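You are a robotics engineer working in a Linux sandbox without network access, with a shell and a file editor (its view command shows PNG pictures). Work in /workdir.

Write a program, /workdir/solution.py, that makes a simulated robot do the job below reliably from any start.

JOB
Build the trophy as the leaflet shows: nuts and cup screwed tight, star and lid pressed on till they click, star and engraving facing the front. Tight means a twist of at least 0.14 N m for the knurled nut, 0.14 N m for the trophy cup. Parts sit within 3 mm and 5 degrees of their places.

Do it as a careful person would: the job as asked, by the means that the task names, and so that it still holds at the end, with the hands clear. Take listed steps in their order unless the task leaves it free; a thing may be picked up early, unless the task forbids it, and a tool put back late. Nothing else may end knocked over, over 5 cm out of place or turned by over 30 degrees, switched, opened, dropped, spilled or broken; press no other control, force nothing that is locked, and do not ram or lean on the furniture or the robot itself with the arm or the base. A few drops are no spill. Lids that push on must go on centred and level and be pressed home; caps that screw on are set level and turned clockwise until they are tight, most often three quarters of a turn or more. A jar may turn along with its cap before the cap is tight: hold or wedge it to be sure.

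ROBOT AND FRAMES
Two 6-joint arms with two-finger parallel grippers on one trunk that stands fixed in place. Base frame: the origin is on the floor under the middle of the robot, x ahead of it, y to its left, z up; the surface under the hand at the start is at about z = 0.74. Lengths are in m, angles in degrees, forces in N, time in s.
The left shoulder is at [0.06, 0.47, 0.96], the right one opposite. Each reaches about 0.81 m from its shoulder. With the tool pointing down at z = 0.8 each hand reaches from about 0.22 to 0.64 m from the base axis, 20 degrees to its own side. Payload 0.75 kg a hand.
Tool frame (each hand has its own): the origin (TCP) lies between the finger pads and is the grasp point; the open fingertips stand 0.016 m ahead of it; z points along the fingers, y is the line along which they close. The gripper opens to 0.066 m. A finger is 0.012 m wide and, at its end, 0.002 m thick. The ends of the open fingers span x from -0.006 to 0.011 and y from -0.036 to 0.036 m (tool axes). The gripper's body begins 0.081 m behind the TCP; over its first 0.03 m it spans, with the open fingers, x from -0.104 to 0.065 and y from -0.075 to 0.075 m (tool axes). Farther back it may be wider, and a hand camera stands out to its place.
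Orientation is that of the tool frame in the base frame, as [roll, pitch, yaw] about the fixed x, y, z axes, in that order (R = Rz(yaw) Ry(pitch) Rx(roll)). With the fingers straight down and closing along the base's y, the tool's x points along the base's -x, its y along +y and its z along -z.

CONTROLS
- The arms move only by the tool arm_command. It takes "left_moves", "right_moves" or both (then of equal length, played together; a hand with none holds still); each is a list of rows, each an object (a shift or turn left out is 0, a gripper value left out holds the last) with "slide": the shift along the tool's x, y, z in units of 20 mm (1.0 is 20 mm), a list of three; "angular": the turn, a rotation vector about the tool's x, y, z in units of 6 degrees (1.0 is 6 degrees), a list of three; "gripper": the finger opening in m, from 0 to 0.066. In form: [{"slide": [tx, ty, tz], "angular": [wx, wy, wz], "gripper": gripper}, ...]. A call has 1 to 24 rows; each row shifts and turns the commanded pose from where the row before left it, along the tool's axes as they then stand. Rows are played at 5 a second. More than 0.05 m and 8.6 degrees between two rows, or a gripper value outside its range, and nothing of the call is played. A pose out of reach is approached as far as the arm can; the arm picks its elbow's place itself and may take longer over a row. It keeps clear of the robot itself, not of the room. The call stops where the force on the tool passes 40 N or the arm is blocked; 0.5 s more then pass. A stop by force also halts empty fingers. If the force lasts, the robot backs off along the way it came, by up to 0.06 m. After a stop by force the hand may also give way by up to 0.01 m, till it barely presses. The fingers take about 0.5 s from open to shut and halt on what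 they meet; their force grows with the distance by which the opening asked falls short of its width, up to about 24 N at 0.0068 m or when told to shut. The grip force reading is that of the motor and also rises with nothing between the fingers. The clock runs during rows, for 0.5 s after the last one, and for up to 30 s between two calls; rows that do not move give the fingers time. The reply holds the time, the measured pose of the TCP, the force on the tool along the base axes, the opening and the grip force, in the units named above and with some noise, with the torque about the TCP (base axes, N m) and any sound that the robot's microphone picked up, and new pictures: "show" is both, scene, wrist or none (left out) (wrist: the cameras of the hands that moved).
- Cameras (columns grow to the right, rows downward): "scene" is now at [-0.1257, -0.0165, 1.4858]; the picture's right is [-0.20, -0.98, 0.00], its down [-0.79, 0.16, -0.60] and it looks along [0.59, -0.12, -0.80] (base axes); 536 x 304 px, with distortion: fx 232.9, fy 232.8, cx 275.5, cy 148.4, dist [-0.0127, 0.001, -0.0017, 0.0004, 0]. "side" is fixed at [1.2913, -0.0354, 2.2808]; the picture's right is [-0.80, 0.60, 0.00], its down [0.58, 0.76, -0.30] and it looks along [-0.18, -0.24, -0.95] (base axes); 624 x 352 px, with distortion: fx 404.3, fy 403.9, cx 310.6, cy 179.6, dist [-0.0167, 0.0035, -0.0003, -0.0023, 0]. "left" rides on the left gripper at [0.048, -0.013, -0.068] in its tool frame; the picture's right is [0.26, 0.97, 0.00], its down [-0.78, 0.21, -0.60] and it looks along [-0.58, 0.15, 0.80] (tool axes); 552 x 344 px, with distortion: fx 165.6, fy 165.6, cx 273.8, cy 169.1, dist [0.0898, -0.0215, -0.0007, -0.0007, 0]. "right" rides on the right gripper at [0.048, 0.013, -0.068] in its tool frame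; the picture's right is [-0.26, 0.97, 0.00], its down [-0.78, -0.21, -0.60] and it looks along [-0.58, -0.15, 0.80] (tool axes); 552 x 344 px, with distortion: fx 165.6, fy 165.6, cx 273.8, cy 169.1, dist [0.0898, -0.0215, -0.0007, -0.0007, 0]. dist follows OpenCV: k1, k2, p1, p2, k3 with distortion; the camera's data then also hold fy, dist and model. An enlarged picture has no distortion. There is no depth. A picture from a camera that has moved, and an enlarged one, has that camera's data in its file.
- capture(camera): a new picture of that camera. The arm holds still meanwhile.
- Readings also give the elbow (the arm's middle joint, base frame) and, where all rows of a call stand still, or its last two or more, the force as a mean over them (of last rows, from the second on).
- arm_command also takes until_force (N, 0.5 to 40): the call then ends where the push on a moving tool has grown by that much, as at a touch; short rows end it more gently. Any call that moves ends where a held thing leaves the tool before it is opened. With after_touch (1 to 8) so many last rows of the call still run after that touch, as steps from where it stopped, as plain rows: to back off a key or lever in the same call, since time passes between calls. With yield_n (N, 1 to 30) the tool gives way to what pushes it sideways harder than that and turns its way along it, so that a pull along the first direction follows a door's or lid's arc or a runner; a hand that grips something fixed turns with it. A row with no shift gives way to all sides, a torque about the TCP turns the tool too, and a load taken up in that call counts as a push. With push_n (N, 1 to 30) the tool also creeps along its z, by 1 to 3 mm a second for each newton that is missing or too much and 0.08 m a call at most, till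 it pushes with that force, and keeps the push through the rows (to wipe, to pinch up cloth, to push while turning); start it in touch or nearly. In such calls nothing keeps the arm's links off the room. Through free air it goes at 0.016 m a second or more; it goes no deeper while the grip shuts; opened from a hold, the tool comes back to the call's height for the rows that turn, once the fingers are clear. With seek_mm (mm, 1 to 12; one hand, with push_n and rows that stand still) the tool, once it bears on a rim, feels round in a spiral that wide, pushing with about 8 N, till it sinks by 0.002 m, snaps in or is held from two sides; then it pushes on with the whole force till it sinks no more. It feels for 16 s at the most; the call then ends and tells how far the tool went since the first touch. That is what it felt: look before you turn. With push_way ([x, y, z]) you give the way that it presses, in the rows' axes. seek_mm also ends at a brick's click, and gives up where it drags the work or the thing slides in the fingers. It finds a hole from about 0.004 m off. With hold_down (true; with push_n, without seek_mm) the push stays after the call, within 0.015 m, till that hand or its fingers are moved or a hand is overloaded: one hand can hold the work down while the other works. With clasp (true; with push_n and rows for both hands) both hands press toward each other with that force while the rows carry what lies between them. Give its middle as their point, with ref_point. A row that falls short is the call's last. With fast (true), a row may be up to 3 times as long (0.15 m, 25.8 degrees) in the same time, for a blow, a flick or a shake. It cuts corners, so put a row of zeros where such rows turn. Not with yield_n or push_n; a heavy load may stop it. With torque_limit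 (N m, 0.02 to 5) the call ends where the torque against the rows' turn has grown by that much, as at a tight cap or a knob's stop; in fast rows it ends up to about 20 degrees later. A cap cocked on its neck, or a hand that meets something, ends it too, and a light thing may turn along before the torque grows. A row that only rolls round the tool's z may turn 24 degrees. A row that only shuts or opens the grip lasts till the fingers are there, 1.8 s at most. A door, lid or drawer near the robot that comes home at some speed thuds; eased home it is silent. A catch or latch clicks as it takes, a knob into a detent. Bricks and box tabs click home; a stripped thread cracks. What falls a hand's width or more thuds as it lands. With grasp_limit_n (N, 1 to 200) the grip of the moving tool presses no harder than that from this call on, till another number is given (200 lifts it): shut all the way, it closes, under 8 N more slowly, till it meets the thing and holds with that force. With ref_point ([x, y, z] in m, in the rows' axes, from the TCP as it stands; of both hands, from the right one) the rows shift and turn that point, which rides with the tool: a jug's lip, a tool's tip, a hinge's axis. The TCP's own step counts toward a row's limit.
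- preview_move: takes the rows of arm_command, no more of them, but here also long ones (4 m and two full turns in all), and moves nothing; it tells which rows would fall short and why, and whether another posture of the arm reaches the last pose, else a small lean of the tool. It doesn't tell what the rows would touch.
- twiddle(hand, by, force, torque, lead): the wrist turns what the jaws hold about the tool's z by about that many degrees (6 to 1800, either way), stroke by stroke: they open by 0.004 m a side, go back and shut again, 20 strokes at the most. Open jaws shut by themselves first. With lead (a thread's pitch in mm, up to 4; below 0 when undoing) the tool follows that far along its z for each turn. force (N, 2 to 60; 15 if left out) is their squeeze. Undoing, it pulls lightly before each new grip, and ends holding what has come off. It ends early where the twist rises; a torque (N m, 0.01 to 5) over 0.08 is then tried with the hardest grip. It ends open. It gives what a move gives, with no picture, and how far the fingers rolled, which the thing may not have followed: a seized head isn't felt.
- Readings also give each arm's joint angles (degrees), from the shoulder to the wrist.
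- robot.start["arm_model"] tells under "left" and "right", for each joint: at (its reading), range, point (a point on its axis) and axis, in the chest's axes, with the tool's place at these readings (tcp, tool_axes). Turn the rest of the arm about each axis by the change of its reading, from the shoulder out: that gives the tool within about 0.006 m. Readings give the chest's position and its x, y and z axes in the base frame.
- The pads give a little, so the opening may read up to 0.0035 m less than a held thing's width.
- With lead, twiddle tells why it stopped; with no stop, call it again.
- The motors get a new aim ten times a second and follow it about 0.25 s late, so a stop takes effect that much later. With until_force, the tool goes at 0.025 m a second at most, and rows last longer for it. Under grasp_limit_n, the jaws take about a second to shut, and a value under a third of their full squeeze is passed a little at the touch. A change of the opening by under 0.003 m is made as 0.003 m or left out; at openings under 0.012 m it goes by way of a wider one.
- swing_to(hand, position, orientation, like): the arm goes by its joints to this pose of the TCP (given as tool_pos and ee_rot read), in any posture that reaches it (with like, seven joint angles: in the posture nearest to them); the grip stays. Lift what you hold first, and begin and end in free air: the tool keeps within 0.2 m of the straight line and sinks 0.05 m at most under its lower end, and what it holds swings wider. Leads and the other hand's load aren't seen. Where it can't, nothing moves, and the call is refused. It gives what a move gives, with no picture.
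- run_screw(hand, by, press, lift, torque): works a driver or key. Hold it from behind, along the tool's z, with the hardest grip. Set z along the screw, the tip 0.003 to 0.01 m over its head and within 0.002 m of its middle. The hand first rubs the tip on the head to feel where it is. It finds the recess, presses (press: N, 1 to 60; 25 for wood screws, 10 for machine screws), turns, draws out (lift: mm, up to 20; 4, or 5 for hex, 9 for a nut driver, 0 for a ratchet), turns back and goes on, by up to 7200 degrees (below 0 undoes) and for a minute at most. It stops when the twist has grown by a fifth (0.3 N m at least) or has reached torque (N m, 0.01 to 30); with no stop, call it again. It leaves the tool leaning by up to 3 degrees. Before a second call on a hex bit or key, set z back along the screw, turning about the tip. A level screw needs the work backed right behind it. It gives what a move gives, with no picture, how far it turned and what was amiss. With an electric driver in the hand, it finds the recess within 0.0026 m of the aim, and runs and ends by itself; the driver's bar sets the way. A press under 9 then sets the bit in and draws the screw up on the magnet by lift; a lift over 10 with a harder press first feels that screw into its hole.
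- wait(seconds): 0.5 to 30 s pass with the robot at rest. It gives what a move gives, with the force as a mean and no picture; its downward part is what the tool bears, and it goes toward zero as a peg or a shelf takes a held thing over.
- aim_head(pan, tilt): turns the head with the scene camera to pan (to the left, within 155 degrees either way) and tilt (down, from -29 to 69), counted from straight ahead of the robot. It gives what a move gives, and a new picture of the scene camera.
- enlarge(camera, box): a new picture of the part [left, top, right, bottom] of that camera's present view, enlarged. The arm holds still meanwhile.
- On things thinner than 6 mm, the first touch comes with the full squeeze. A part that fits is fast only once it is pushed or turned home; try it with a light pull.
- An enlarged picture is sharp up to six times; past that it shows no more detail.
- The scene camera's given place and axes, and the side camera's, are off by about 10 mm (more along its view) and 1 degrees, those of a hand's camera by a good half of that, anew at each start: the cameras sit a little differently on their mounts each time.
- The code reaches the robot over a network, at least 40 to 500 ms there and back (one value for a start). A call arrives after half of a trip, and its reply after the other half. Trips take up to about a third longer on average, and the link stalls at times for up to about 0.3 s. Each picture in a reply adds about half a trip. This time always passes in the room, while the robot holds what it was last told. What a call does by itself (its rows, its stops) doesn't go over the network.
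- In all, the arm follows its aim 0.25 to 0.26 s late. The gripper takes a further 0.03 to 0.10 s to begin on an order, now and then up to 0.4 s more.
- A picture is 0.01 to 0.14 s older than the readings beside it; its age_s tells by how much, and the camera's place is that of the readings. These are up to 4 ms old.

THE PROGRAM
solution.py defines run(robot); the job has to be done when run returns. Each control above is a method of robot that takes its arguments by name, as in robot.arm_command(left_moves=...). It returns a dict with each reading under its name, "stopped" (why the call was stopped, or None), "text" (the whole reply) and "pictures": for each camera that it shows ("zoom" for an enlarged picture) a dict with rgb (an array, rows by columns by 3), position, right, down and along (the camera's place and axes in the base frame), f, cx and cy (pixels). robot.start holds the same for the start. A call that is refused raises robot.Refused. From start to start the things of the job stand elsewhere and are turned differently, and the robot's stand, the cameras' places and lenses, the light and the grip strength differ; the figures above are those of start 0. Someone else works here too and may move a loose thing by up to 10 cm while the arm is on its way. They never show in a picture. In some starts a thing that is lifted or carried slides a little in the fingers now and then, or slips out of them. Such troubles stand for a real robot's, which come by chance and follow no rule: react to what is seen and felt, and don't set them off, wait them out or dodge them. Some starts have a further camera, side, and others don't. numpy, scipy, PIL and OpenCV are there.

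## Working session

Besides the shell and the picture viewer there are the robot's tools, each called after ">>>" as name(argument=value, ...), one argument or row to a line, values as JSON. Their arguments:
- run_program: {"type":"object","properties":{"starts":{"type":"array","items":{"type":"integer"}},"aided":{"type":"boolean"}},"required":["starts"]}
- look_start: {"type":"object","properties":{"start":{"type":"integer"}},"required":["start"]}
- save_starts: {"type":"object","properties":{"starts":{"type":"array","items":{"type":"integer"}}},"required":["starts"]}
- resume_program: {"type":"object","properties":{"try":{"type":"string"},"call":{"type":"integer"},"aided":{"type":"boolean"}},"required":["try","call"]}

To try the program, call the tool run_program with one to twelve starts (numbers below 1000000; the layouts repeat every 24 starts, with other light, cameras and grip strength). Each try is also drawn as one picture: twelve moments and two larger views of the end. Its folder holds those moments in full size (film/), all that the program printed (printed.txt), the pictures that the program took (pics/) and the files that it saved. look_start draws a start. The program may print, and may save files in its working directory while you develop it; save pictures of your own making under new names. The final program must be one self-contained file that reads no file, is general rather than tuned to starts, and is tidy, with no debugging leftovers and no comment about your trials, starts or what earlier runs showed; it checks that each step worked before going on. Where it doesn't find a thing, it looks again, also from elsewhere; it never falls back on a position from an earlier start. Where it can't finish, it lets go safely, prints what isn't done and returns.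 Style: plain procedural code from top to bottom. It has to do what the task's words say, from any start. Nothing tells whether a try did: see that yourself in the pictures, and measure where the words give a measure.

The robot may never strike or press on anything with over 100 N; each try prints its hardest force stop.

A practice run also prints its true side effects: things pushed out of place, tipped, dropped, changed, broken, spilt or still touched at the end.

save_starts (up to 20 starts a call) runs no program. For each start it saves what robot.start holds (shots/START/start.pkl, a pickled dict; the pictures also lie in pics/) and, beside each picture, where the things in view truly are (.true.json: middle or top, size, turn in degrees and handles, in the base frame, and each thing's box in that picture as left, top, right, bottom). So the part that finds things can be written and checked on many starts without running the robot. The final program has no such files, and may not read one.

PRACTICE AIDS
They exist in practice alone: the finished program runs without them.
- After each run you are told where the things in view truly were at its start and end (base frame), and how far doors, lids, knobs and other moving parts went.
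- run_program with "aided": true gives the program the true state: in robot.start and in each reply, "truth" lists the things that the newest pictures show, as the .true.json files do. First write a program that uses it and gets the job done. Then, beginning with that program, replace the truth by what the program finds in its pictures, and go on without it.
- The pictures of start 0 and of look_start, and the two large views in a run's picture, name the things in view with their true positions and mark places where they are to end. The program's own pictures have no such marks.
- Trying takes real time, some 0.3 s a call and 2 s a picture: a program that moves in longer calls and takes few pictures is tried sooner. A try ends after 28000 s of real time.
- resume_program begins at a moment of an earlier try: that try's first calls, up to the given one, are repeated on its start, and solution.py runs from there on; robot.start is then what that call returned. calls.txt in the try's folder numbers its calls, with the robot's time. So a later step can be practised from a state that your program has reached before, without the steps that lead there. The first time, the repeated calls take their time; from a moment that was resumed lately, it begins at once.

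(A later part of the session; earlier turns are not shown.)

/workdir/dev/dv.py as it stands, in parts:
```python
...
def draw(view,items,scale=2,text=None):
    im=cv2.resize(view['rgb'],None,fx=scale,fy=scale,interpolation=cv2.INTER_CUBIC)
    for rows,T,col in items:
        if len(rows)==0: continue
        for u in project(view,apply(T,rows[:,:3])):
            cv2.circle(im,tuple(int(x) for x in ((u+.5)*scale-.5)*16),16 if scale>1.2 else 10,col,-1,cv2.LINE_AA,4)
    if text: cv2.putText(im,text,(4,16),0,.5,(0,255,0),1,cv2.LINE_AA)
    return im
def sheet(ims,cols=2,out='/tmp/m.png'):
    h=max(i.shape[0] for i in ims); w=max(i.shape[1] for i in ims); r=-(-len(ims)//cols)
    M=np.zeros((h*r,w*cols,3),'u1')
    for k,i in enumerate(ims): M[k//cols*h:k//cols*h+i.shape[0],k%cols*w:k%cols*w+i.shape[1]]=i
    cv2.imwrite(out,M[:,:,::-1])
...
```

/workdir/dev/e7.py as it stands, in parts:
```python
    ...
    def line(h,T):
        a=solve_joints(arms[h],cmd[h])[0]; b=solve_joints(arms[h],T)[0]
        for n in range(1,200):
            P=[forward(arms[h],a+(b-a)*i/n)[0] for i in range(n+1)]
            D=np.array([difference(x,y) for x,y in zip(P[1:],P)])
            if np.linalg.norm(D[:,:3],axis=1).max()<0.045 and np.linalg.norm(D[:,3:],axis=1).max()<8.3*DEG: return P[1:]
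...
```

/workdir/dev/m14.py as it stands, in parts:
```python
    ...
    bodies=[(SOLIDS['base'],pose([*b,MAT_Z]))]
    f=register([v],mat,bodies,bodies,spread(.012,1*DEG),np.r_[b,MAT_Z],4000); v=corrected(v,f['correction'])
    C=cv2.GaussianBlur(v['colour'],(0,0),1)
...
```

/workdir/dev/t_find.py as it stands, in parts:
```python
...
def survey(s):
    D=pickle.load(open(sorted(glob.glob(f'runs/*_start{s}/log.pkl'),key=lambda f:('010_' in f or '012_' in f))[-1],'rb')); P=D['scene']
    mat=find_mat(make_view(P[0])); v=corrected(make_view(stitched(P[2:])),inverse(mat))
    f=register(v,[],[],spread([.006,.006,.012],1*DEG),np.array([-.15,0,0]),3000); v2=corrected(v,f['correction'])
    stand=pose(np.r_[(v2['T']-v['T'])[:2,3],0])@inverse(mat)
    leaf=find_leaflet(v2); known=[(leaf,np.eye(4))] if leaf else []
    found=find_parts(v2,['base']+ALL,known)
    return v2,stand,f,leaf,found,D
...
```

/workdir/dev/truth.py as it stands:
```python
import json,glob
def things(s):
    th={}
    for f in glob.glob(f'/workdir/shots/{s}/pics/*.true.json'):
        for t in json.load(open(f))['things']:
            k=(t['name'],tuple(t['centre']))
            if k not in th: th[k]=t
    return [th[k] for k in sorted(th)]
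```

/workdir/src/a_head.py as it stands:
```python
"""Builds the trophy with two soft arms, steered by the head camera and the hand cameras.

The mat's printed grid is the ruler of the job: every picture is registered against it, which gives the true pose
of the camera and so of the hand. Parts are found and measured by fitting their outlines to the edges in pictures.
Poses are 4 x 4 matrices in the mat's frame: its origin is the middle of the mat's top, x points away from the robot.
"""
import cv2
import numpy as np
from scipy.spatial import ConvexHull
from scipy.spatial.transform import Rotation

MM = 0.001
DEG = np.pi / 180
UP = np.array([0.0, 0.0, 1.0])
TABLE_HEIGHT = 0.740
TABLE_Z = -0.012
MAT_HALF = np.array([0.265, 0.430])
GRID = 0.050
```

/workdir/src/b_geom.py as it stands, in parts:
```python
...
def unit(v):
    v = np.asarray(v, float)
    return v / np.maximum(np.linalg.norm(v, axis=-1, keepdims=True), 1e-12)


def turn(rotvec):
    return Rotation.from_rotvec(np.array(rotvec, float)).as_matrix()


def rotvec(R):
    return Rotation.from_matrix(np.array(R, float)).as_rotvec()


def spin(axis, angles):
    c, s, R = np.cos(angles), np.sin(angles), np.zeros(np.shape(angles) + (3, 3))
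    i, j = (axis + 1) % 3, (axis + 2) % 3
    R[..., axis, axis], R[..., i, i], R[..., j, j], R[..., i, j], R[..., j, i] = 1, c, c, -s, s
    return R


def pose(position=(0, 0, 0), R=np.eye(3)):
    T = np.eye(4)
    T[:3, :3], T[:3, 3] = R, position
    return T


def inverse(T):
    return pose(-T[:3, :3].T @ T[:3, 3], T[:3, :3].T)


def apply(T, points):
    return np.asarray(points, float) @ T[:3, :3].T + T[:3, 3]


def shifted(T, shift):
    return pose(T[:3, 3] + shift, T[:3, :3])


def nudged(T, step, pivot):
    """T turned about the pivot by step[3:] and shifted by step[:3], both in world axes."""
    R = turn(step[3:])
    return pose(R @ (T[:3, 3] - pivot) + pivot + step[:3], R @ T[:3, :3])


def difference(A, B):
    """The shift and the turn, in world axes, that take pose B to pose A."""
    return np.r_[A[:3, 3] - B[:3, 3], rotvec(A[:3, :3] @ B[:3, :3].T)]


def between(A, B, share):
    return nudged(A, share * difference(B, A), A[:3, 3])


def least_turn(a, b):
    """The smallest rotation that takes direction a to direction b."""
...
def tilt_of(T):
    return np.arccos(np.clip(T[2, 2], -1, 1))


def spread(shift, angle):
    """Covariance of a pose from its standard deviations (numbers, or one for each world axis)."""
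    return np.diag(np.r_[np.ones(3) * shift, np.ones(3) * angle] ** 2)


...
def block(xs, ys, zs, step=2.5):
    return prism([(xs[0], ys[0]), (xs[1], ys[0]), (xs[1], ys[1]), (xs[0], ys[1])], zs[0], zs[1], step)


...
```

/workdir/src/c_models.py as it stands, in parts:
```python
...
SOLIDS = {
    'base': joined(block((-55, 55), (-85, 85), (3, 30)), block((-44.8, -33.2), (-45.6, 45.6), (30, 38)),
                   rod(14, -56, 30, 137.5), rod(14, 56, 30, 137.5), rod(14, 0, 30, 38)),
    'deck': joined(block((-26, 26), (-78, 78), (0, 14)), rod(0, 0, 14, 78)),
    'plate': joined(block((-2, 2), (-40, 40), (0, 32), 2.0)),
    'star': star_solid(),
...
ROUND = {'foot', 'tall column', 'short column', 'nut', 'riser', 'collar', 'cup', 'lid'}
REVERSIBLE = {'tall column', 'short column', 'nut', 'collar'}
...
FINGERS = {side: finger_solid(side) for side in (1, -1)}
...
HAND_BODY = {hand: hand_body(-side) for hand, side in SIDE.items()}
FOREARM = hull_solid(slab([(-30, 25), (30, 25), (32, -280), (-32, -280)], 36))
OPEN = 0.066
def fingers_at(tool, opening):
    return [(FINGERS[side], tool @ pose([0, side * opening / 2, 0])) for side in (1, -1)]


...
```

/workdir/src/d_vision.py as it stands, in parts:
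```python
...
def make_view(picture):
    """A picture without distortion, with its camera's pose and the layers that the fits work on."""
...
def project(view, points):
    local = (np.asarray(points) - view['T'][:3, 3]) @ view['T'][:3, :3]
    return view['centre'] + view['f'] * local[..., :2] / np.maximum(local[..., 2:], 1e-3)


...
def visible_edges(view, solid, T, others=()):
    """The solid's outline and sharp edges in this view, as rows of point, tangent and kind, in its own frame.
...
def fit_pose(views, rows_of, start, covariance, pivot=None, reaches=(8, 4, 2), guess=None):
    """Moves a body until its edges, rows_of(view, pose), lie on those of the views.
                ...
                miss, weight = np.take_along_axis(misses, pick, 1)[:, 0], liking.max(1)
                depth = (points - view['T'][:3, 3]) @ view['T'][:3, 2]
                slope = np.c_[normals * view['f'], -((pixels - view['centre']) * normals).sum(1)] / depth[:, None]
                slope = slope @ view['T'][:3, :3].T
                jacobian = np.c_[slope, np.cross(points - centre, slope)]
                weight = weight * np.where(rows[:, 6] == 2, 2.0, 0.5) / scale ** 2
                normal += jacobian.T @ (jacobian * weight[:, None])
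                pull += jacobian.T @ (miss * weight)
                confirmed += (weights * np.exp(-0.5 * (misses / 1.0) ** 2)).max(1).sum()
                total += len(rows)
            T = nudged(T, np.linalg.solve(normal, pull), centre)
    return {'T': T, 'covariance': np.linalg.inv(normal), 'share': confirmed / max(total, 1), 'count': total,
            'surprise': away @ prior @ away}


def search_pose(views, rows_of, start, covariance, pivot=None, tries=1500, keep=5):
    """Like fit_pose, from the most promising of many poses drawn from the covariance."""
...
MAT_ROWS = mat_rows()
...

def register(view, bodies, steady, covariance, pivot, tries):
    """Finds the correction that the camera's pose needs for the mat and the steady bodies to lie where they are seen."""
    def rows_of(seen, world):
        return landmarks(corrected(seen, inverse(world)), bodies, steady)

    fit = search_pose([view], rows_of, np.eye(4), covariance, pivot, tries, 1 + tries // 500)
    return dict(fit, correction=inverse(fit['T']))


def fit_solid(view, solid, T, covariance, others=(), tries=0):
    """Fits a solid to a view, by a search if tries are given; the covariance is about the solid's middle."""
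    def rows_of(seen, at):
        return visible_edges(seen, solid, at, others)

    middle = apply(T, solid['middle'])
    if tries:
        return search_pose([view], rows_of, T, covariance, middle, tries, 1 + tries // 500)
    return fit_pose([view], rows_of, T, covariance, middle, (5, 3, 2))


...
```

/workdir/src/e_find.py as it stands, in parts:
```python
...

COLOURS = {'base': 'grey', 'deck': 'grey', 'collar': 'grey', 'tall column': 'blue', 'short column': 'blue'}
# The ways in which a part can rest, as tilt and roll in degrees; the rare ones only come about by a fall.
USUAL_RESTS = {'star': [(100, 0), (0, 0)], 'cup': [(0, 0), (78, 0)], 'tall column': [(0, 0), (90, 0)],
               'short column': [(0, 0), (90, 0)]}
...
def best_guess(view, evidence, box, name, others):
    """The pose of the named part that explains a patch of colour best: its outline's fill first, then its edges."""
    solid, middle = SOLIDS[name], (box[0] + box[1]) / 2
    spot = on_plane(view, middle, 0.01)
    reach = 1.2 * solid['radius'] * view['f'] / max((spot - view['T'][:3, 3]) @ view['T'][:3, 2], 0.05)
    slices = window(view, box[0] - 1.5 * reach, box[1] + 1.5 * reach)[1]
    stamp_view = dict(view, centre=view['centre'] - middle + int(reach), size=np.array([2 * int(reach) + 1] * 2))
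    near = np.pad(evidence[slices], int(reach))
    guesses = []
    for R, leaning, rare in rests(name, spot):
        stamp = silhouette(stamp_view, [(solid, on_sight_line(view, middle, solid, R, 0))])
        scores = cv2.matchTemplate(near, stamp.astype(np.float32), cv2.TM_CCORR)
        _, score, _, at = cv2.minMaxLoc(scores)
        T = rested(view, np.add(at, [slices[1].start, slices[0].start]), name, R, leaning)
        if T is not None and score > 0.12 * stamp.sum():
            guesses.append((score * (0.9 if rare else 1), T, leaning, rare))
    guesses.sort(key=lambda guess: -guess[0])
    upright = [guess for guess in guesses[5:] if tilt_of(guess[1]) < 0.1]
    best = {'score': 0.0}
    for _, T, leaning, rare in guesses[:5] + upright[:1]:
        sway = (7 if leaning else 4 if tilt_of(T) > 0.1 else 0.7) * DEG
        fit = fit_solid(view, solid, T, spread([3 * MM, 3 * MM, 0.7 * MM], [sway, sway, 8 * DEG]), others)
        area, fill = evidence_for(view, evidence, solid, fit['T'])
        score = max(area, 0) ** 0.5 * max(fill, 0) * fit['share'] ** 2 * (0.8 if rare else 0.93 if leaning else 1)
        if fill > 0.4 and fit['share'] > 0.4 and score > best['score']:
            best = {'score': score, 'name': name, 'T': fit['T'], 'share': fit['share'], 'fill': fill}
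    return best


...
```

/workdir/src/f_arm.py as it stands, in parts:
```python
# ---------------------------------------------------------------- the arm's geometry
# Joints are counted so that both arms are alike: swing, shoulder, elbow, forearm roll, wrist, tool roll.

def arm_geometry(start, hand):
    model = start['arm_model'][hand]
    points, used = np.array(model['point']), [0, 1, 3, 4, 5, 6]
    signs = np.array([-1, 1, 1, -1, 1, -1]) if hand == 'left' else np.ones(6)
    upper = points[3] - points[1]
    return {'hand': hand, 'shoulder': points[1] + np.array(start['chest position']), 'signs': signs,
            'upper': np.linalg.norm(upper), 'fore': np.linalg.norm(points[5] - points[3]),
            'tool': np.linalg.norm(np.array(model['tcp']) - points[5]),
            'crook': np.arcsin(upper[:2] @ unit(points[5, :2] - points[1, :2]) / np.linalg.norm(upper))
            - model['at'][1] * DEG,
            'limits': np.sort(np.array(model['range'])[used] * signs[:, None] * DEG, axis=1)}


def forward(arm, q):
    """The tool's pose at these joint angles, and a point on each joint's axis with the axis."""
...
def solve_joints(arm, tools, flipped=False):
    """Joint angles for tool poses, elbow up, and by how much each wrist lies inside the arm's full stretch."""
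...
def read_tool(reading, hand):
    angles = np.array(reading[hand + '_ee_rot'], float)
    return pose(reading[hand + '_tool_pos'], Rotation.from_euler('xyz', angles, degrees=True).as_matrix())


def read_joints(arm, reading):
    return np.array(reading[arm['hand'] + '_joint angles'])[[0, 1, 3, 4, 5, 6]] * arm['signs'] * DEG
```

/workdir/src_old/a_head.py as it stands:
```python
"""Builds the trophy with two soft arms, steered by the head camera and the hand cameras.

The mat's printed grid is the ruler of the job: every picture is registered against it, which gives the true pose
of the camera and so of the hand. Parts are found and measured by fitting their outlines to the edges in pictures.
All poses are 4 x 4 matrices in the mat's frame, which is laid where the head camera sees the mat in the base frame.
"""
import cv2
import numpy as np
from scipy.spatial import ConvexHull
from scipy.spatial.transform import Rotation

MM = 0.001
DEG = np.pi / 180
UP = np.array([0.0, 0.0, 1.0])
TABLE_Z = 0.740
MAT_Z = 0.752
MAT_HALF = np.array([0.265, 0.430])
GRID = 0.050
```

```bash
cd /workdir; python3 - <<'E'
p='src/d_vision.py'; s=open(p).read()
s=s.replace('''def register(view, bodies, steady, covariance, pivot, tries):''','''def register(views, bodies, steady, covariance, pivot, tries):''')
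s=s.replace("fit = search_pose([view], rows_of, np.eye(4), covariance, pivot, tries, 1 + tries // 500)","fit = search_pose(views, rows_of, np.eye(4), covariance, pivot, tries, 1 + tries // 500)")
s=s.replace('''def fit_solid(view, solid, T, covariance, others=(), tries=0):
    """Fits a solid to a view,''','''def fit_solid(views, solid, T, covariance, others=(), tries=0):
    """Fits a solid to the views,''')
s=s.replace("search_pose([view], rows_of, T,","search_pose(views, rows_of, T,").replace("fit_pose([view], rows_of, T,","fit_pose(views, rows_of, T,")
open(p,'w').write(s)
p='src/e_find.py'; s=open(p).read()
s=s.replace("fit_solid(view, solid","fit_solid([view], solid")
open(p,'w').write(s)
p='dev/t_find.py'; s=open(p).read()
s=s.replace("register(v,","register([v],")
open(p,'w').write(s)
p='src/a_head.py'; s=open(p).read()
s=s.replace("import cv2\n","from itertools import product\n\nimport cv2\n")
open(p,'w').write(s)
p='src/f_arm.py'; s=open(p).read()
s=s[:s.index("def read_joints")]+'''def new_arm(start, hand):
    """An arm with its readings, its aim, its friction, and the errors of its readings as far as they are known."""
    arm, tool, camera = arm_geometry(start, hand), read_tool(start, hand), make_view(start['pictures'][hand])
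    q = solve_joints(arm, tool)[0]
    arm.update(q=q, aim=q, width=start[hand + '_grip_width'], held=None, parked=False,
               bias=np.zeros(6), band=FRICTION_LAG.copy(), ways=np.zeros(6),
               lens={key: camera[key] for key in ('f', 'centre', 'size')},
               given_mount=inverse(tool) @ camera['T'], mount=inverse(tool) @ camera['T'],
               offsets=np.zeros(6), tip=np.eye(4), stand=pose([-0.68, 0, TABLE_Z - TABLE_HEIGHT]),
               doubt=np.diag(np.r_[np.array([0.6, 0.8, 1, 2, 2, 2.5, 0.3, 0.3, 1.0, 0.6, 0.6, 0.6]) * DEG,
                                   np.array([10, 10, 3, 1.5, 1.5, 1.5]) * MM] ** 2))
    return arm


def tool_at(arm, q):
    """Where the tool truly is when the joints read q."""
    return arm['stand'] @ forward(arm, q + arm['offsets'])[0] @ arm['tip']


def tool_now(arm):
    return tool_at(arm, arm['q'])


def joints_for(arm, tools):
    return solve_joints(arm, inverse(arm['stand']) @ tools @ inverse(arm['tip']))[0] - arm['offsets']


def joint_slopes(arm, q, point):
    """How the point, which rides with the tool, shifts and turns with each joint."""
    _, points, axes = forward(arm, q + arm['offsets'])
    axes = axes @ arm['stand'][:3, :3].T
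    return np.vstack([np.cross(axes, point - apply(arm['stand'], points)).T, axes.T])


def error_slopes(arm):
    """How the tool moves with the errors: joint offsets, turns of the stand and of the tip, shifts of both."""
    tool, none = tool_now(arm), np.zeros((3, 3))
    lever = np.cross(np.eye(3), tool[:3, 3] - apply(arm['stand'], arm['shoulder'])).T
    return np.hstack([joint_slopes(arm, arm['q'], tool[:3, 3]),
                      np.block([[lever, none, np.eye(3), tool[:3, :3]], [np.eye(3), tool[:3, :3], none, none]])])


def learn_errors(arm, tool, covariance):
    """Takes in a measured pose of the tool, whose covariance includes what was known before (a Kalman step)."""
    slopes = error_slopes(arm)
    expected = slopes @ arm['doubt'] @ slopes.T
    gain = arm['doubt'] @ slopes.T @ np.linalg.inv(expected)
    news = np.linalg.inv(covariance) - np.linalg.inv(expected)
    news = np.linalg.solve(np.eye(6) + news @ spread(0.3 * MM, 0.08 * DEG), news)
    arm['doubt'] = arm['doubt'] + gain @ (np.linalg.inv(np.linalg.inv(expected) + news) - expected) @ gain.T
    for _ in range(3):
        step = gain @ difference(tool, tool_now(arm))
        arm['offsets'] = arm['offsets'] + step[:6]
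        arm['stand'] = nudged(arm['stand'], np.r_[step[12:15], step[6:9]], apply(arm['stand'], arm['shoulder']))
        arm['tip'] = arm['tip'] @ pose(step[15:], turn(step[9:12]))


'''
s=s.replace("def arm_geometry(","FRICTION_LAG = np.array([0.10, 0.75, 0.45, 0.18, 0.30, 0.18]) * DEG\n\n\ndef arm_geometry(",1)
open(p,'w').write(s)
E
cat > src/g_motion.py <<'E'
# ---------------------------------------------------------------- moving
# Friction makes each joint trail its aim by a lag of bias + band * (the way it moves). The aims run ahead by that
# much, and each free move corrects the bias and the band.

LEAST_STEP = np.array([0.04, 0.05, 0.06, 0.15, 0.10, 0.20]) * DEG
GIVE = np.array([0.30, 0.15, 0.16, 1.2, 0.65, 3.0]) * DEG


def joint_steps(arm, corners, pace, swing=7 * DEG):
    """Joint angles along a line through the corners, so close that the tool moves by the pace at the most."""
    path = []
    for a, b in zip(corners, corners[1:]):
        tools = [forward(arm, a + (b - a) * share)[0] for share in np.linspace(0, 1, 9)]
        moves = np.array([difference(after, before) for before, after in zip(tools, tools[1:])])
        count = 8 * max(np.linalg.norm(moves[:, :3], axis=1).max() / pace,
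                        np.linalg.norm(moves[:, 3:], axis=1).max() / swing, np.abs(b - a).max() / (120 * DEG))
        path += [a + (b - a) * share for share in np.linspace(0, 1, int(count) + 2)[1:]]
    return path


def take_reading(job, arm, reply):
    hand = arm['hand']
    arm['q'], arm['width'] = solve_joints(arm, read_tool(reply, hand))[0], reply[hand + '_grip_width']
    arm['wrench'] = np.r_[reply[hand + '_ft_force'], reply[hand + '_ft_torque']]
    job['clicks'] += 'click' in reply['text']
    if reply['stopped']:
        arm['aim'] = arm['q']
    return not reply['stopped']


def play(job, arm, aims, opening=None, **options):
    """Sends the joints' aims as rows, the first with the opening; tells whether they were played to their end."""
    aims = [arm['aim']] + joint_steps(arm, [arm['aim']] + aims, 0.047, 8.3 * DEG)
    tools = [forward(arm, aim)[0] for aim in aims]
    steps = [inverse(before) @ after for before, after in zip(tools, tools[1:])]
    rows = [{'slide': (step[:3, 3] / 0.02).tolist(), 'angular': (rotvec(step[:3, :3]) / (6 * DEG)).tolist()}
            for step in steps]
    if opening is not None:
        rows[0]['gripper'] = float(opening)
    arm['aim'], arm['parked'] = aims[-1], False
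    for first in range(0, len(rows), 24):
        reply = job['robot'].arm_command(**{arm['hand'] + '_moves': rows[first:first + 24]}, **options)
        if not take_reading(job, arm, reply):
            return False
    return True


def set_grip(job, arm, opening, **options):
    reply = job['robot'].arm_command(**{arm['hand'] + '_moves': [{'gripper': float(opening)}]}, **options)
    take_reading(job, arm, reply)
    return arm['width']


def follow(job, arm, path, opening=None, free=True, **options):
    """Takes the joints through the path; a move that touches nothing (free) also tells about the friction."""
    start, wanted, ways, aim, aims = arm['q'], arm['q'], np.zeros(6), arm['aim'], []
    for q in path:
        moving = np.abs(q - wanted) > LEAST_STEP
        wanted, ways = np.where(moving, q, wanted), np.where(moving, np.sign(q - wanted), ways)
        aim = np.where(ways == 0, aim, wanted + arm['bias'] + ways * arm['band'])
        aims.append(aim)
    played = play(job, arm, aims, opening, **options)
    stuck, near = np.abs(arm['q'] - start) < LEAST_STEP / 2, np.abs(wanted - start) < 1.5 * DEG
    if played and free:
        miss = (wanted - arm['q']).clip(-DEG, DEG) * (ways != 0) + stuck * ways * 0.15 * FRICTION_LAG
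        widening = np.where(near & (ways != arm['ways']), ways * miss / 2, 0)
        band = (arm['band'] + widening).clip(0.3 * FRICTION_LAG, 2 * FRICTION_LAG)
        arm['bias'], arm['band'] = arm['bias'] + miss - ways * (band - arm['band']), band
    arm['ways'] = np.where(stuck | (ways == 0), arm['ways'], ways)
    return played


def eased(start, path):
    """The path with its last step slowed down and a moment of rest after it."""
    last = ([start] + path)[-2]
    return path[:-1] + [last + (path[-1] - last) * share for share in (0.65, 0.9, 1, 1)]


def glide(job, arm, tool, pace=8 * MM, free=True, opening=None):
    """Moves the tool along a straight line."""
    start = tool_now(arm)
    count = int(np.linalg.norm(difference(tool, start) * np.r_[1, 1, 1, 0.15, 0.15, 0.15]) / pace) + 1
    path = [joints_for(arm, between(start, tool, share)) for share in np.linspace(0, 1, count + 1)[1:]]
    return follow(job, arm, eased(arm['q'], path), opening, free)


def settle(job, arm, tool, slack=0.6 * MM, tries=6):
    """Steers the tool to the pose by its readings; gives the distance that is left."""
    q = joints_for(arm, tool)
    for _ in range(tries):
        miss = np.linalg.norm(difference(tool, tool_now(arm)) * np.r_[1, 1, 0.6, 0.06, 0.06, 0.06])
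        if miss < slack or np.all(np.abs(q - arm['q']) <= LEAST_STEP) or not follow(job, arm, [q]):
            break
    return np.linalg.norm(tool[:3, 3] - tool_now(arm)[:3, 3])


def pushing_aim(arm, point, force):
    """The aim at which the soft joints, held where they are, push on the point with this force."""
    return arm['q'] + arm['bias'] + GIVE * (joint_slopes(arm, arm['q'], point)[:3].T @ force)


E
cat > src/h_plan.py <<'E'
# ---------------------------------------------------------------- planning
# The pads take a part at one of its holds: (point on the part, width there, how awkward it is), in millimetres.

PAD = np.array([3.5, 0, 11]) * MM
HOLDS = {'foot': [((0, 0, 7.3), 46, 0)], 'riser': [((0, 0, 7.3), 36, 0)], 'collar': [((0, 0, 7.3), 38, 0)],
         'nut': [((0, 0, 9), 24.2, 0)], 'short column': [((0, 0, 18), 25.6, 0)],
         'tall column': [((0, 0, 35), 33.2, 0), ((0, 0, 55), 33.2, 0.2)], 'cup': [((0, 0, 54), 54, 0)],
         'lid': [((0, 0, 28.5), 15.8, 0)], 'star': [((0, 0, 8), 25, 0)],
         'deck': [((0, 0, 38), 5, 0), ((0, 0, 58), 5, 0.3)],
         'plate': [((0, y, 23), 4, abs(y) / 60) for y in (-30, -15, 0, 15, 30)]}
HEADINGS = {'star': range(0, 180, 12), 'deck': range(0, 180, 7), 'plate': (90, 270)}
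BACK = 0.045
LIFT = 0.030
RELAY_COST = 3.0
JOINT_RANGE = np.array([[-170, 170], [-95, 67], [26, 170], [-150, 150], [14, 122], [-172, 172]]) * DEG


def distance_field(solid, step):
    low, high = solid['corners'].min(0) - 0.03, solid['corners'].max(0) + 0.03
    grid = np.stack(np.meshgrid(*[np.arange(a, b, step) for a, b in zip(low, high)], indexing='ij'), -1)
    gaps = [np.min([(layer @ p['planes'][:, :3].T + p['planes'][:, 3]).max(-1) for p in solid['pieces']], axis=0)
            for layer in grid]
    return {'low': low - step / 2, 'step': step, 'gaps': np.array(gaps, np.float32)}


def clearances(solid, poses, points):
    """For each pose of the solid its distance from the nearest of the points, up to 30 mm."""
    if 'field' not in solid:
        solid['field'] = distance_field(solid, (solid['radius'] + 0.03) / 60)
    field, gaps = solid['field'], np.full(len(poses), 0.03)
    for first in range(0, len(poses), 100):
        some = poses[first:first + 100]
        middles = some[:, :3, :3] @ solid['middle'] + some[:, :3, 3]
        which, near = np.nonzero(cdist(middles, points) < solid['radius'] + 0.03)
        local = np.einsum('ni,nij->nj', points[near] - some[which, :3, 3], some[which, :3, :3])
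        cells = ((local - field['low']) / field['step']).astype(int).clip(0, np.array(field['gaps'].shape) - 1)
        np.minimum.at(gaps, first + which, field['gaps'][tuple(cells.T)].astype(float))
    return gaps


def heights(solid, poses):
    """For each pose of the solid the height of its lowest corner over the mat or the table."""
    corners = poses[:, :3, :3] @ solid['corners'].T + poses[:, :3, 3:]
    on_mat = np.all(np.abs(corners[:, :2]) < MAT_HALF[:, None] + MM, axis=1)
    return (corners[:, 2] - np.where(on_mat, 0, TABLE_Z)).min(1)


def moved(poses, shifts):
    poses = poses.copy()
    poses[..., :3, 3] += shifts
    return poses


def forearms(arm, q):
    q, poses = q + arm['offsets'], np.tile(np.eye(4), (len(q), 1, 1))
    poses[:, :3, :3] = spin(2, q[:, 0]) @ spin(1, q[:, 1] + q[:, 2])
    upper = (spin(2, q[:, 0]) @ spin(1, q[:, 1] + arm['crook']))[:, :, 2]
    return arm['stand'] @ moved(poses, arm['shoulder'] + upper * arm['upper'] + poses[:, :3, 2] * arm['fore'])


def hand_gaps(arm, tools, q, openings, points):
    """The room that hand and forearm have to spare in each pose; the fingertips may come close to the ground."""
    body = HAND_BODY[arm['hand']]
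    fingers = {side: moved(tools, side * tools[:, :3, 1] * openings[:, None] / 2) for side in FINGERS}
    gaps = heights(body, tools) - 4 * MM
    gaps[np.minimum(*[heights(FINGERS[side], fingers[side]) for side in FINGERS]) < 0.2 * MM] = -MM
    for solid, poses, margin in [(FINGERS[side], fingers[side], 1.5 * MM) for side in FINGERS] + [
            (body, tools, 4 * MM), (FOREARM, forearms(arm, q), 8 * MM)]:
        if len(points):
            gaps[gaps > 0] = np.minimum(gaps[gaps > 0], clearances(solid, poses[gaps > 0], points) - margin)
    return gaps


def joint_room(q):
    return np.minimum(q - JOINT_RANGE[:, 0], JOINT_RANGE[:, 1] - q).min(-1)


def pose_costs(arm, tools, openings, points):
    """How awkward each pose is, from 0 to 4, by its nearness to the joints' limits and to things; else infinite."""
    q, costs = joints_for(arm, tools), np.full(len(tools), np.inf)
    room = joint_room(q)
    live = room > 0
    gaps = hand_gaps(arm, tools[live], q[live], openings[live], points)
    costs[live] = np.where(gaps > 0, 2 * np.exp(-room[live] / (9 * DEG)) + 2 * np.exp(-np.abs(gaps) / (5 * MM)), np.inf)
    return costs


def symmetries(name):
    angles = range(0, 360, 10 if name in ROUND else 360 if name == 'plate' else 180)
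    alike = [pose(R=spin(2, angle * DEG)) for angle in angles]
    if name in REVERSIBLE:
        alike += [pose(2 * SOLIDS[name]['middle'], spin(0, np.pi)) @ T for T in alike]
    return np.array(alike)


def grips_of(name):
    """The kinds of grip on a part, as poses of the tool in the part's frame, with their widths and costs."""
    kinds = []
    for (point, width, cost), heading, lean, over in product(HOLDS[name], HEADINGS.get(name, [0]),
                                                             np.arange(0, 136, 5), (0, 1)):
        R = spin(2, heading * DEG) @ spin(1, -lean * DEG) @ np.diag([-1, 1, -1]) @ spin(2, over * np.pi)
        kinds.append((pose(np.array(point) * MM - R @ PAD, R), width * MM, cost + lean / 100 + 0.7 * over))
    tools, widths, costs = (np.array(column) for column in zip(*kinds))
    clear = np.ones(len(tools), bool)
    for side, finger in FINGERS.items():
        fingers = moved(tools, side * tools[:, :3, 1] * widths[:, None] / 2)
        clear &= clearances(finger, fingers, SOLIDS[name]['skin']) > -1.2 * MM
    return {'tools': tools[clear], 'widths': widths[clear], 'costs': costs[clear]}


def wider(width):
    return np.minimum(width + 12 * MM, OPEN)


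def backed(tools, distance=BACK):
    """The poses drawn back from a grip, half upward and half along the fingers."""
    return moved(tools, distance * unit(UP - tools[..., :3, 2]))


def grip_costs(arm, name, grips, T, rise, points):
    """Costs, by kind of grip and symmetry, of coming to the part at pose T and of raising or lowering it there."""
    alike = symmetries(name)
    tools = (T @ alike[None] @ grips['tools'][:, None]).reshape(-1, 4, 4)
    widths, costs = np.repeat(grips['widths'], len(alike)), np.zeros(len(tools))
    with_part = np.vstack([points, apply(T, SOLIDS[name]['skin'])]) if len(points) else points
    lifts = np.linspace(rise, 0, int(rise / 0.035) + 2)[:-1] if len(points) else [rise]
    backs = (0, BACK, BACK / 3, 2 * BACK / 3) if len(points) else (0, BACK)
    for back, lift in [(back, 0) for back in backs] + [(0, lift) for lift in lifts]:
        live = np.isfinite(costs)
        at = moved(backed(tools[live], back), lift * UP)
        costs[live] = np.maximum(costs[live], pose_costs(arm, at, widths[live], points) if lift
                                 else pose_costs(arm, at, wider(widths[live]), with_part))
    return costs.reshape(-1, len(alike))


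def goal_pose(goal):
    """Where the part is to end: upright, on its support as that was last seen."""
    T = goal['support']['T'] @ goal['offset']
    return pose(T[:3, 3], least_turn(T[:3, 2], UP * np.sign(T[2, 2])) @ T[:3, :3])


def goal_costs(arm, grips, goal, points):
    costs = grip_costs(arm, goal['name'], grips, goal_pose(goal), goal['entry'] + 12 * MM, points)
    if goal['finish'] == 'screw':
        costs[:, :36] = np.max([np.roll(costs[:, :36], step, axis=1) for step in range(6)], axis=0)
        costs[:, 36:] = np.inf
    return costs


def obstacles(job, without=None):
    """Points on all that stands on the table, and along the mat's rim."""
    rim = MAT_ROWS[MAT_ROWS[:, 6] == 0, :3] - 2.5 * MM * UP
    return np.vstack([rim] + [apply(T, solid['skin']) for solid, T in bodies_of(job, without)])


def relay_poses(part, points):
    """Poses on the free spots of the mat in which the part can be set down for another grip."""
    name, solid = part['name'], SOLIDS[part['name']]
    rests = [np.eye(3)] if name in ROUND else [spin(2, yaw * DEG) for yaw in range(0, 180, 30)]
    if abs(part['T'][2, 2]) < 0.7:
        rests += [spin(2, yaw * DEG) @ spin(1, tilt * DEG) for tilt, _ in USUAL_RESTS.get(name, []) if tilt
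                  for yaw in range(0, 180 if name in REVERSIBLE else 360, 30)]
    standing, poses = points[points[:, 2] > 0, :2], []
    for x, y, R in product(np.arange(-0.24, -0.05, 0.05), np.arange(-0.36, 0.37, 0.045), rests):
        T = pose([x, y, 0] - R @ solid['middle'], R)
        T = shifted(T, -UP * apply(T, solid['corners'])[:, 2].min())
        outline = apply(T, solid['corners'][::3])[:, :2]
        near = standing[np.abs(standing - [x, y]).max(1) < solid['radius'] + 0.02]
        if name != 'plate' and outline[:, 0].min() > 2 * MM - MAT_HALF[0] and cdist(outline, near).min(initial=1) > 0.02:
            poses.append(T)
    return poses


def best_relay(arms, name, grips, takes, ends, poses, points, limit):
    """The set-down with which the easiest way to the goal, by one or two set-downs, begins: (cost, pose, costs)."""
    def costs_at(T, among):
        return np.array([grip_costs(arm, name, grips, T, LIFT, among) for arm in arms])

    table, checked = np.array([costs_at(T, points[:0]).min(2) for T in poses]), {}
    while poses:
        last = (table + ends).min((1, 2))
        onward = (table + last[:, None, None]).min(0) + grips['costs'] + RELAY_COST
        totals = (table + takes).min((1, 2)) + RELAY_COST + np.minimum(last, (table + onward).min((1, 2)))
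        best = totals.argmin()
        if totals[best] >= limit or len(checked) > 25:
            break
        if best in checked:
            return totals[best], poses[best], checked[best]
        checked[best] = costs_at(poses[best], points)
        table[best] = checked[best].min(2)
    return np.inf, None, None


def plan_move(job, parts, goals):
    """The first move on the easiest way to bring one of the parts to one of the goals; None if there is no way."""
    arms, name, options = job['arms'], parts[0]['name'], []
    grips, alike = grips_of(name), symmetries(name)
    tables = []
    for part in parts:
        points = obstacles(job, part)
        takes = np.array([grip_costs(arm, name, grips, part['T'], LIFT, points) for arm in arms])
        ends = [np.array([goal_costs(arm, grips, goal, points) for arm in arms]) for goal in goals]
        tables.append((part, points, takes, ends))
        options += [((takes.min(2) + end.min(2) + grips['costs']).min(), part, takes, goal, goal_pose(goal), end)
                    for goal, end in zip(goals, ends)]
    for part, points, takes, ends in tables:
        limit = min(option[0] for option in options)
        if limit > RELAY_COST + 2.5:
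            cost, T, end = best_relay(arms, name, grips, takes.min(2) + grips['costs'],
                                      np.min(ends, axis=(0, 3)) + grips['costs'], relay_poses(part, points), points, limit)
            options.append((cost, part, takes, None, T, end))
    cost, part, takes, goal, T, end = min(options, key=lambda option: option[0])
    if not np.isfinite(cost):
        return None
    hand, kind = np.unravel_index((takes.min(2) + end.min(2) + grips['costs']).argmin(), takes.shape[:2])
    part['T'] = part['T'] @ alike[takes[hand, kind].argmin()]
    return {'arm': arms[hand], 'part': part, 'grip': grips['tools'][kind], 'width': grips['widths'][kind],
            'goal': goal, 'rest': T, 'turn': alike[end[hand, kind].argmin()], 'cost': cost}


def path_gaps(arm, path, opening, points):
    tools = np.array([tool_at(arm, q) for q in path])
    gaps = hand_gaps(arm, tools, np.array(path), np.full(len(path), opening), points)
    lowest = np.minimum(*[heights(solid, tools @ T) for solid, T in fingers_at(np.eye(4), opening)])
    if arm['held']:
        solid, poses = SOLIDS[arm['held']['name']], tools @ arm['held']['in hand']
        gaps = np.minimum(gaps, np.minimum(heights(solid, poses), clearances(solid, poses, points)))
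    return np.minimum(gaps, lowest), tools[:, :3, 3]


def route(job, arm, end, opening):
    """Corners of a way of the joints to the end that keeps clear of things, raised and drawn in as needed."""
    start, points, ways = arm['q'], obstacles(job), []
    for first, second, tuck in product((0, 5, 11, 20, 32), (0, 5, 11, 20, 32), (0, 20, 45)):
        vias = [q + np.array([0, -up - tuck, 1.5 * tuck, 0, 0, 0]) * DEG for q, up in ((start, first), (end, second))]
        corners = [start] + [q for q, up in zip(vias, (first, second)) if up + tuck] + [end]
        if all(q[1] > JOINT_RANGE[1, 0] and q[2] < JOINT_RANGE[2, 1] for q in vias):
            ways.append((np.linalg.norm(np.diff(corners, axis=0) * [1, 1, 0.6, 0.3, 0.3, 0.2], axis=1).sum(), corners))
    best = (-6 * MM, None)
    for _, corners in sorted(ways, key=lambda way: way[0]):
        gaps, places = path_gaps(arm, [start] + joint_steps(arm, corners, 0.012, 4 * DEG), opening, points)
        gone = np.r_[0, np.cumsum(np.linalg.norm(np.diff(places, axis=0), axis=1))]
        wanted = np.minimum(np.minimum(gaps[0] + 0.15 * gone, gaps[-1] + 0.15 * (gone[-1] - gone)) - 2.5 * MM, 0.020)
        shortfall = (gaps - wanted).min()
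        if shortfall >= 0:
            return corners
        if shortfall > best[0] and gaps.min() >= min(gaps[0], gaps[-1], 3 * MM) - MM:
            best = (shortfall, corners)
    return best[1]


E
sed -i 's/^from scipy.spatial import ConvexHull/from scipy.spatial import ConvexHull\nfrom scipy.spatial.distance import cdist/' src/a_head.py
python3 -c "import numpy, scipy, cv2, sys; print(numpy.__version__, scipy.__version__, cv2.__version__, sys.version)"
python3 dev/t_find.py 2>&1 | tail -24
```

```text
2.3.5 1.16.1 4.12.0 3.13.15 (main, Aug  5 2026, 12:25:43) [GCC 15.3.0]
0 t 15.0 reg 0.65 stand err [-10.  -6.   0.] -0.008 leaf [81.  4. -0.] [264. 435. 280.] 15
     nut d1.2 tilt 0/0 sh0.75 fi0.60; star d0.3 tilt 98/100 sh0.90 fi0.64; foot d2.6 tilt 29/21 sh0.89 fi0.91
1 t 13.5 reg 0.66 stand err [-6.  7.  0.] 0.011 leaf [81.  2. -0.] [264. 434. 280.] 15
     collar d0.7 tilt 0/0 sh0.89 fi0.64
3 t 12.8 reg 0.65 stand err [  2. -10.   0.] -0.011 leaf [81.  5. -0.] [264. 440. 280.] 15
     plate d5.8 tilt 0/0 sh0.54 fi0.87; star d4.5 tilt 90/90 sh0.86 fi0.63; tall column d0.2 tilt 0/0 sh0.58 fi0.87
4 t 11.3 reg 0.66 stand err [-10.  -7.   0.] -0.013 leaf [81.  4. -0.] [264. 435. 280.] 15
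     plate d3.8 tilt 0/0 sh0.60 fi0.88; nut d1.0 tilt 0/0 sh0.76 fi0.62
5 t 11.2 reg 0.67 stand err [4. 1. 0.] -0.001 leaf [81.  5. -0.] [264. 439. 280.] 15
     plate d4.5 tilt 0/0 sh0.67 fi0.89
6 t 10.2 reg 0.67 stand err [11. -7.  0.] 0.001 leaf [80.  6. -0.] [263. 437. 280.] 15
     plate d4.7 tilt 0/0 sh0.69 fi0.85; collar d3.2 tilt 31/31 sh0.92 fi0.78
7 t 8.7 reg 0.66 stand err [-11.  13.   0.] 0.006 leaf [81.  5. -0.] [264. 439. 280.] 15
     collar d0.8 tilt 0/0 sh0.87 fi0.64
8 t 8.4 reg 0.67 stand err [ 1. 13.  0.] 0.019 leaf [81.  5. -0.] [264. 438. 280.] 15
     nut d1.4 tilt 0/0 sh0.72 fi0.63; nut d1.6 tilt 0/0 sh0.71 fi0.59
10 t 10.3 reg 0.66 stand err [-11. -15.   0.] -0.023 leaf [81.  5. -0.] [264. 437. 280.] 15
     plate d5.6 tilt 0/0 sh0.56 fi0.95
11 t 13.2 reg 0.66 stand err [ 3. -4.  0.] -0.002 leaf [81.  4. -0.] [264. 438. 280.] 15
     plate d3.0 tilt 0/0 sh0.70 fi0.87; nut d1.0 tilt 0/0 sh0.74 fi0.53
12 t 11.5 reg 0.69 stand err [ -2. -14.   0.] -0.014 leaf [81.  5. -0.] [264. 439. 280.] 15
     plate d4.6 tilt 0/0 sh0.68 fi0.85; collar d0.4 tilt 0/0 sh0.88 fi0.65
13 t 12.7 reg 0.67 stand err [-10.   8.   0.] 0.001 leaf [81.  5. -0.] [264. 440. 280.] 15
     plate d3.1 tilt 0/0 sh0.67 fi0.86; tall column d25.4 tilt 97/0 sh0.56 fi1.00
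```

```bash
cd /workdir; cat > /tmp/t.py <<'E'
import sys; sys.path.insert(0,'dev')
import dv, t_find
from dv import *
fs=dv.fit_solid
def spy(views,solid,T,cov,others=(),tries=0):
    f=fs(views,solid,T,cov,others,tries)
    if solid is SOLIDS['tall column']: print(len(others),(apply(T,solid['middle'])*1000).round(),round(tilt_of(T)/DEG),'->',(apply(f['T'],solid['middle'])*1000).round(),f['share'].round(2),f['count'])
    return f
dv.fit_solid=spy
v,stand,f,leaf,found,D=t_find.survey(13)
for g in found[:5]: print(g['name'],g['score'],g['share'],g['fill'],g['T'][:3,3]*1000)
E
python3 /tmp/t.py
```

```text
3 [-197. -130.   17.] 90 -> [-201. -130.   16.] 0.56 210
3 [-217. -129.   35.] 0 -> [-218. -129.   35.] 0.38 209
3 [-169. -129.   17.] 90 -> [-169. -129.   17.] 0.4 209
3 [-201. -132.   17.] 90 -> [-201. -132.   17.] 0.55 209
3 [-168. -129.   17.] 90 -> [-167. -130.   17.] 0.27 210
5 [-151. -124.   35.] 0 -> [-151. -125.   35.] 0.73 178
5 [-134. -126.   17.] 90 -> [-132. -125.   17.] 0.63 148
5 [-133. -125.   17.] 90 -> [-132. -127.   17.] 0.64 148
5 [-138. -128.   17.] 90 -> [-136. -127.   17.] 0.31 148
5 [-133. -124.   17.] 90 -> [-132. -124.   17.] 0.27 174
base 86.81684466442354 0.8352364600484664 0.9733608673205989 [-143.63    0.6    -1.77]
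deck 71.58584602824814 0.9428431256127578 0.9524819686041578 [-14.7  290.34   8.09]
short column 25.63886220412544 0.8960554777605869 1.0 [-174.36 -376.01   -0.04]
tall column 15.154070203386315 0.5621949485119242 0.9995092303404587 [-235.3  -128.29   20.88]
tall column 16.403098518322395 0.7250995151530413 0.8291246166279841 [-151.23 -125.01    0.02]
```

```bash
cd /workdir; cat > /tmp/t.py <<'E'
import sys; sys.path.insert(0,'dev')
import dv, t_find
from dv import *
from truth import things
print([t for t in things(13) if 'tall' in t['name']])
v,stand,f,leaf,found,D=t_find.survey(13)
S=SOLIDS['tall column']; ims=[]
for tries in (0,500):
    f=fit_solid([v],S,pose([-.217,-.129,0]),spread([3*MM,3*MM,.7*MM],[.01,.01,.1]),[],tries); print(f['T'][:3,3]*1000,f['share'])
    c=project(v,f['T'][:3,3]).astype(int)
    im=draw(v,[(visible_edges(v,S,f['T']),f['T'],(0,255,0))],4); ims.append(im[4*c[1]-520:4*c[1]+100,4*c[0]-200:4*c[0]+200])
sheet(ims,2)
E
python3 /tmp/t.py
```

```text
[{'name': 'tall column', 'centre': [0.437, -0.045, 0.787], 'size': [0.034, 0.032, 0.07], 'yaw': -95.0, 'tilt': 0, 'foot_top_z': [0.752, 0.822], 'box': [425, 145, 439, 157]}, {'name': 'tall column', 'centre': [0.504, -0.04, 0.787], 'size': [0.034, 0.032, 0.07], 'yaw': 1.0, 'tilt': 0, 'foot_top_z': [0.752, 0.822], 'box': [413, 153, 425, 165]}]
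[-217.56 -129.65    0.01] 0.6394102545826438
[-217.59 -129.62    0.01] 0.6315166261531221
```

View /tmp/m.png

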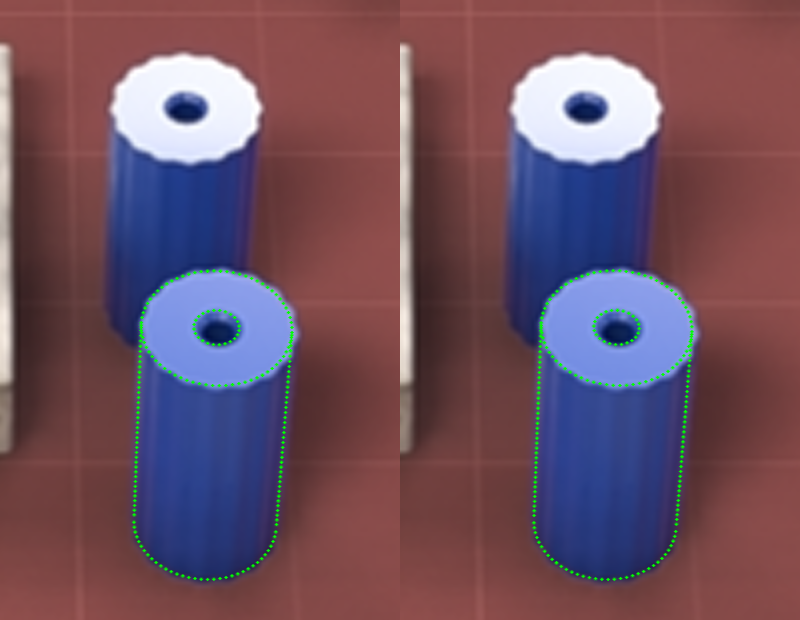

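```bash
cd /workdir; sed -i 's|np.exp(-0.5 \* (misses / 1.0) \*\* 2)|np.exp(-0.5 * (misses / 1.3) ** 2)|' src/d_vision.py
sed -i "s|fit = fit_solid(\[view\], solid, T, spread(\[3 \* MM, 3 \* MM, 0.7 \* MM\], \[sway, sway, 8 \* DEG\]), others)|fit = fit_solid([view], solid, T, spread([3 * MM, 3 * MM, 0.7 * MM], [sway, sway, 8 * DEG]), others)\n        fit = fit_solid([view], solid, fit['T'], spread([MM, MM, 0.5 * MM], sway / 2), others)|" src/e_find.py; python3 dev/t_find.py 2>&1 | tail -24 | cut -c1-200
```

```text
0 t 17.7 reg 0.67 stand err [-10.  -6.   0.] -0.008 leaf [81.  4. -0.] [264. 435. 280.] 15
     plate d0.4 tilt 0/0 sh0.91 fi0.64; nut d1.3 tilt 0/0 sh0.81 fi0.60; star d0.4 tilt 98/100 sh0.94 fi0.64; foot d2.5 tilt 30/21 sh0.93 fi0.91
1 t 16.8 reg 0.68 stand err [-6.  7.  0.] 0.011 leaf [81.  2. -0.] [264. 434. 280.] 15
     collar d0.7 tilt 0/0 sh0.89 fi0.65
3 t 17.8 reg 0.67 stand err [  2. -10.   0.] -0.011 leaf [81.  5. -0.] [264. 440. 280.] 15
     plate d5.8 tilt 0/0 sh0.62 fi0.87; star d6.5 tilt 90/90 sh0.89 fi0.60
4 t 16.0 reg 0.68 stand err [-10.  -7.   0.] -0.013 leaf [81.  4. -0.] [264. 435. 280.] 15
     plate d3.8 tilt 1/0 sh0.67 fi0.88; nut d1.0 tilt 0/0 sh0.82 fi0.62
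5 t 16.9 reg 0.69 stand err [4. 1. 0.] -0.001 leaf [81.  5. -0.] [264. 439. 280.] 15
     plate d4.5 tilt 0/0 sh0.70 fi0.89
6 t 17.3 reg 0.69 stand err [11. -7.  0.] 0.001 leaf [80.  6. -0.] [263. 437. 280.] 15
     plate d4.8 tilt 0/0 sh0.72 fi0.86
7 t 17.4 reg 0.67 stand err [-11.  13.   0.] 0.006 leaf [81.  5. -0.] [264. 439. 280.] 15
     collar d0.7 tilt 0/0 sh0.90 fi0.64
8 t 17.1 reg 0.69 stand err [ 1. 13.  0.] 0.019 leaf [81.  5. -0.] [264. 438. 280.] 15
     nut d1.4 tilt 0/0 sh0.79 fi0.63; nut d1.7 tilt 0/0 sh0.76 fi0.59
10 t 17.9 reg 0.68 stand err [-11. -15.   0.] -0.023 leaf [81.  5. -0.] [264. 437. 280.] 15
     plate d7.3 tilt 0/0 sh0.68 fi0.85; cup d15.4 tilt 76/0 sh0.77 fi0.88
11 t 18.7 reg 0.68 stand err [ 3. -4.  0.] -0.002 leaf [81.  4. -0.] [264. 438. 280.] 15
     nut d1.0 tilt 0/0 sh0.79 fi0.53
12 t 12.3 reg 0.7 stand err [ -2. -14.   0.] -0.014 leaf [81.  5. -0.] [264. 439. 280.] 15
     plate d4.7 tilt 0/0 sh0.74 fi0.86; collar d0.5 tilt 0/0 sh0.88 fi0.65
13 t 11.6 reg 0.69 stand err [-10.   8.   0.] 0.001 leaf [81.  5. -0.] [264. 440. 280.] 15
     
```

```bash
cd /workdir; python3 - <<'E'
p='src/e_find.py'; s=open(p).read()
s=s.replace("\n        fit = fit_solid([view], solid, fit['T'], spread([MM, MM, 0.5 * MM], sway / 2), others)","")
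open(p,'w').write(s)
E
cat > /tmp/t.py <<'E'
import sys; sys.path.insert(0,'dev')
import dv, t_find
from dv import *
fs=dv.fit_solid; ev=dv.evidence_for; last={}
def spy(views,solid,T,cov,others=(),tries=0):
    f=fs(views,solid,T,cov,others,tries); last['f']=f; return f
def spy2(view,e,solid,T):
    a,fill=ev(view,e,solid,T)
    if solid is SOLIDS[N] and fill>.5: print((apply(T,solid['middle'])*1000).round(),round(tilt_of(T)/DEG),last['f']['share'].round(2),last['f']['count'],round(a),round(fill,2))
    return a,fill
dv.fit_solid=spy; dv.evidence_for=spy2
for s,N in ((10,'cup'),(13,'tall column'),(13,'cup'),(5,'cup')):
    print(s,N); v,stand,f,leaf,found,D=t_find.survey(s)
E
python3 /tmp/t.py
```

```text
10 cup
[  -9. -200.   33.] 1 0.78 238 2927 0.85
[   2. -203.   24.] 77 0.68 230 2967 0.87
[   2. -202.   24.] 76 0.62 231 2921 0.86
[   2. -206.   24.] 80 0.53 231 2461 0.72
[   4. -199.   24.] 81 0.49 230 2365 0.69
13 tall column
[-201. -130.   16.] 97 0.6 210 2301 1.0
[-218. -129.   35.] 0 0.52 209 2211 1.0
[-169. -129.   17.] 89 0.45 209 2418 0.99
[-201. -132.   17.] 82 0.59 209 2298 1.0
[-167. -130.   17.] 89 0.3 210 1925 0.77
[-151. -125.   35.] 0 0.81 178 1416 0.83
[-132. -125.   17.] 91 0.68 148 1448 0.81
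[-132. -127.   17.] 89 0.68 148 1450 0.81
[-136. -127.   17.] 91 0.35 148 1135 0.7
[-132. -124.   17.] 89 0.31 174 1052 0.51
13 cup
[  -8. -212.   24.] 77 0.9 228 2933 0.96
[  -8. -213.   24.] 78 0.7 232 2811 0.9
[  -5. -213.   24.] 79 0.53 223 2495 0.84
[ -11. -214.   24.] 75 0.55 234 2372 0.74
[  -3. -212.   24.] 80 0.52 220 2077 0.74
[  -8. -212.   24.] 77 0.9 228 2930 0.95
[  -4. -213.   24.] 79 0.53 223 2487 0.84
[ -10. -213.   24.] 74 0.68 230 2708 0.87
[  -2. -212.   24.] 80 0.49 222 2053 0.73
[   1. -212.   24.] 77 0.44 233 1924 0.63
5 cup
[  -9. -200.   33.] 0 0.88 238 2843 0.84
[   2. -202.   24.] 80 0.74 229 2922 0.87
[   1. -200.   24.] 79 0.57 230 2674 0.8
[  -0. -203.   24.] 79 0.58 230 2656 0.79
[   3. -198.   24.] 81 0.54 230 2286 0.68
[   2. -203.   24.] 80 0.73 229 2925 0.87
[  19. -207.   24.] 79 0.42 216 1882 0.58
[  -9. -200.   33.] 0 0.88 240 2836 0.83
[  18. -207.   24.] 81 0.4 212 2103 0.65
[  -0. -203.   24.] 79 0.58 230 2656 0.79
```

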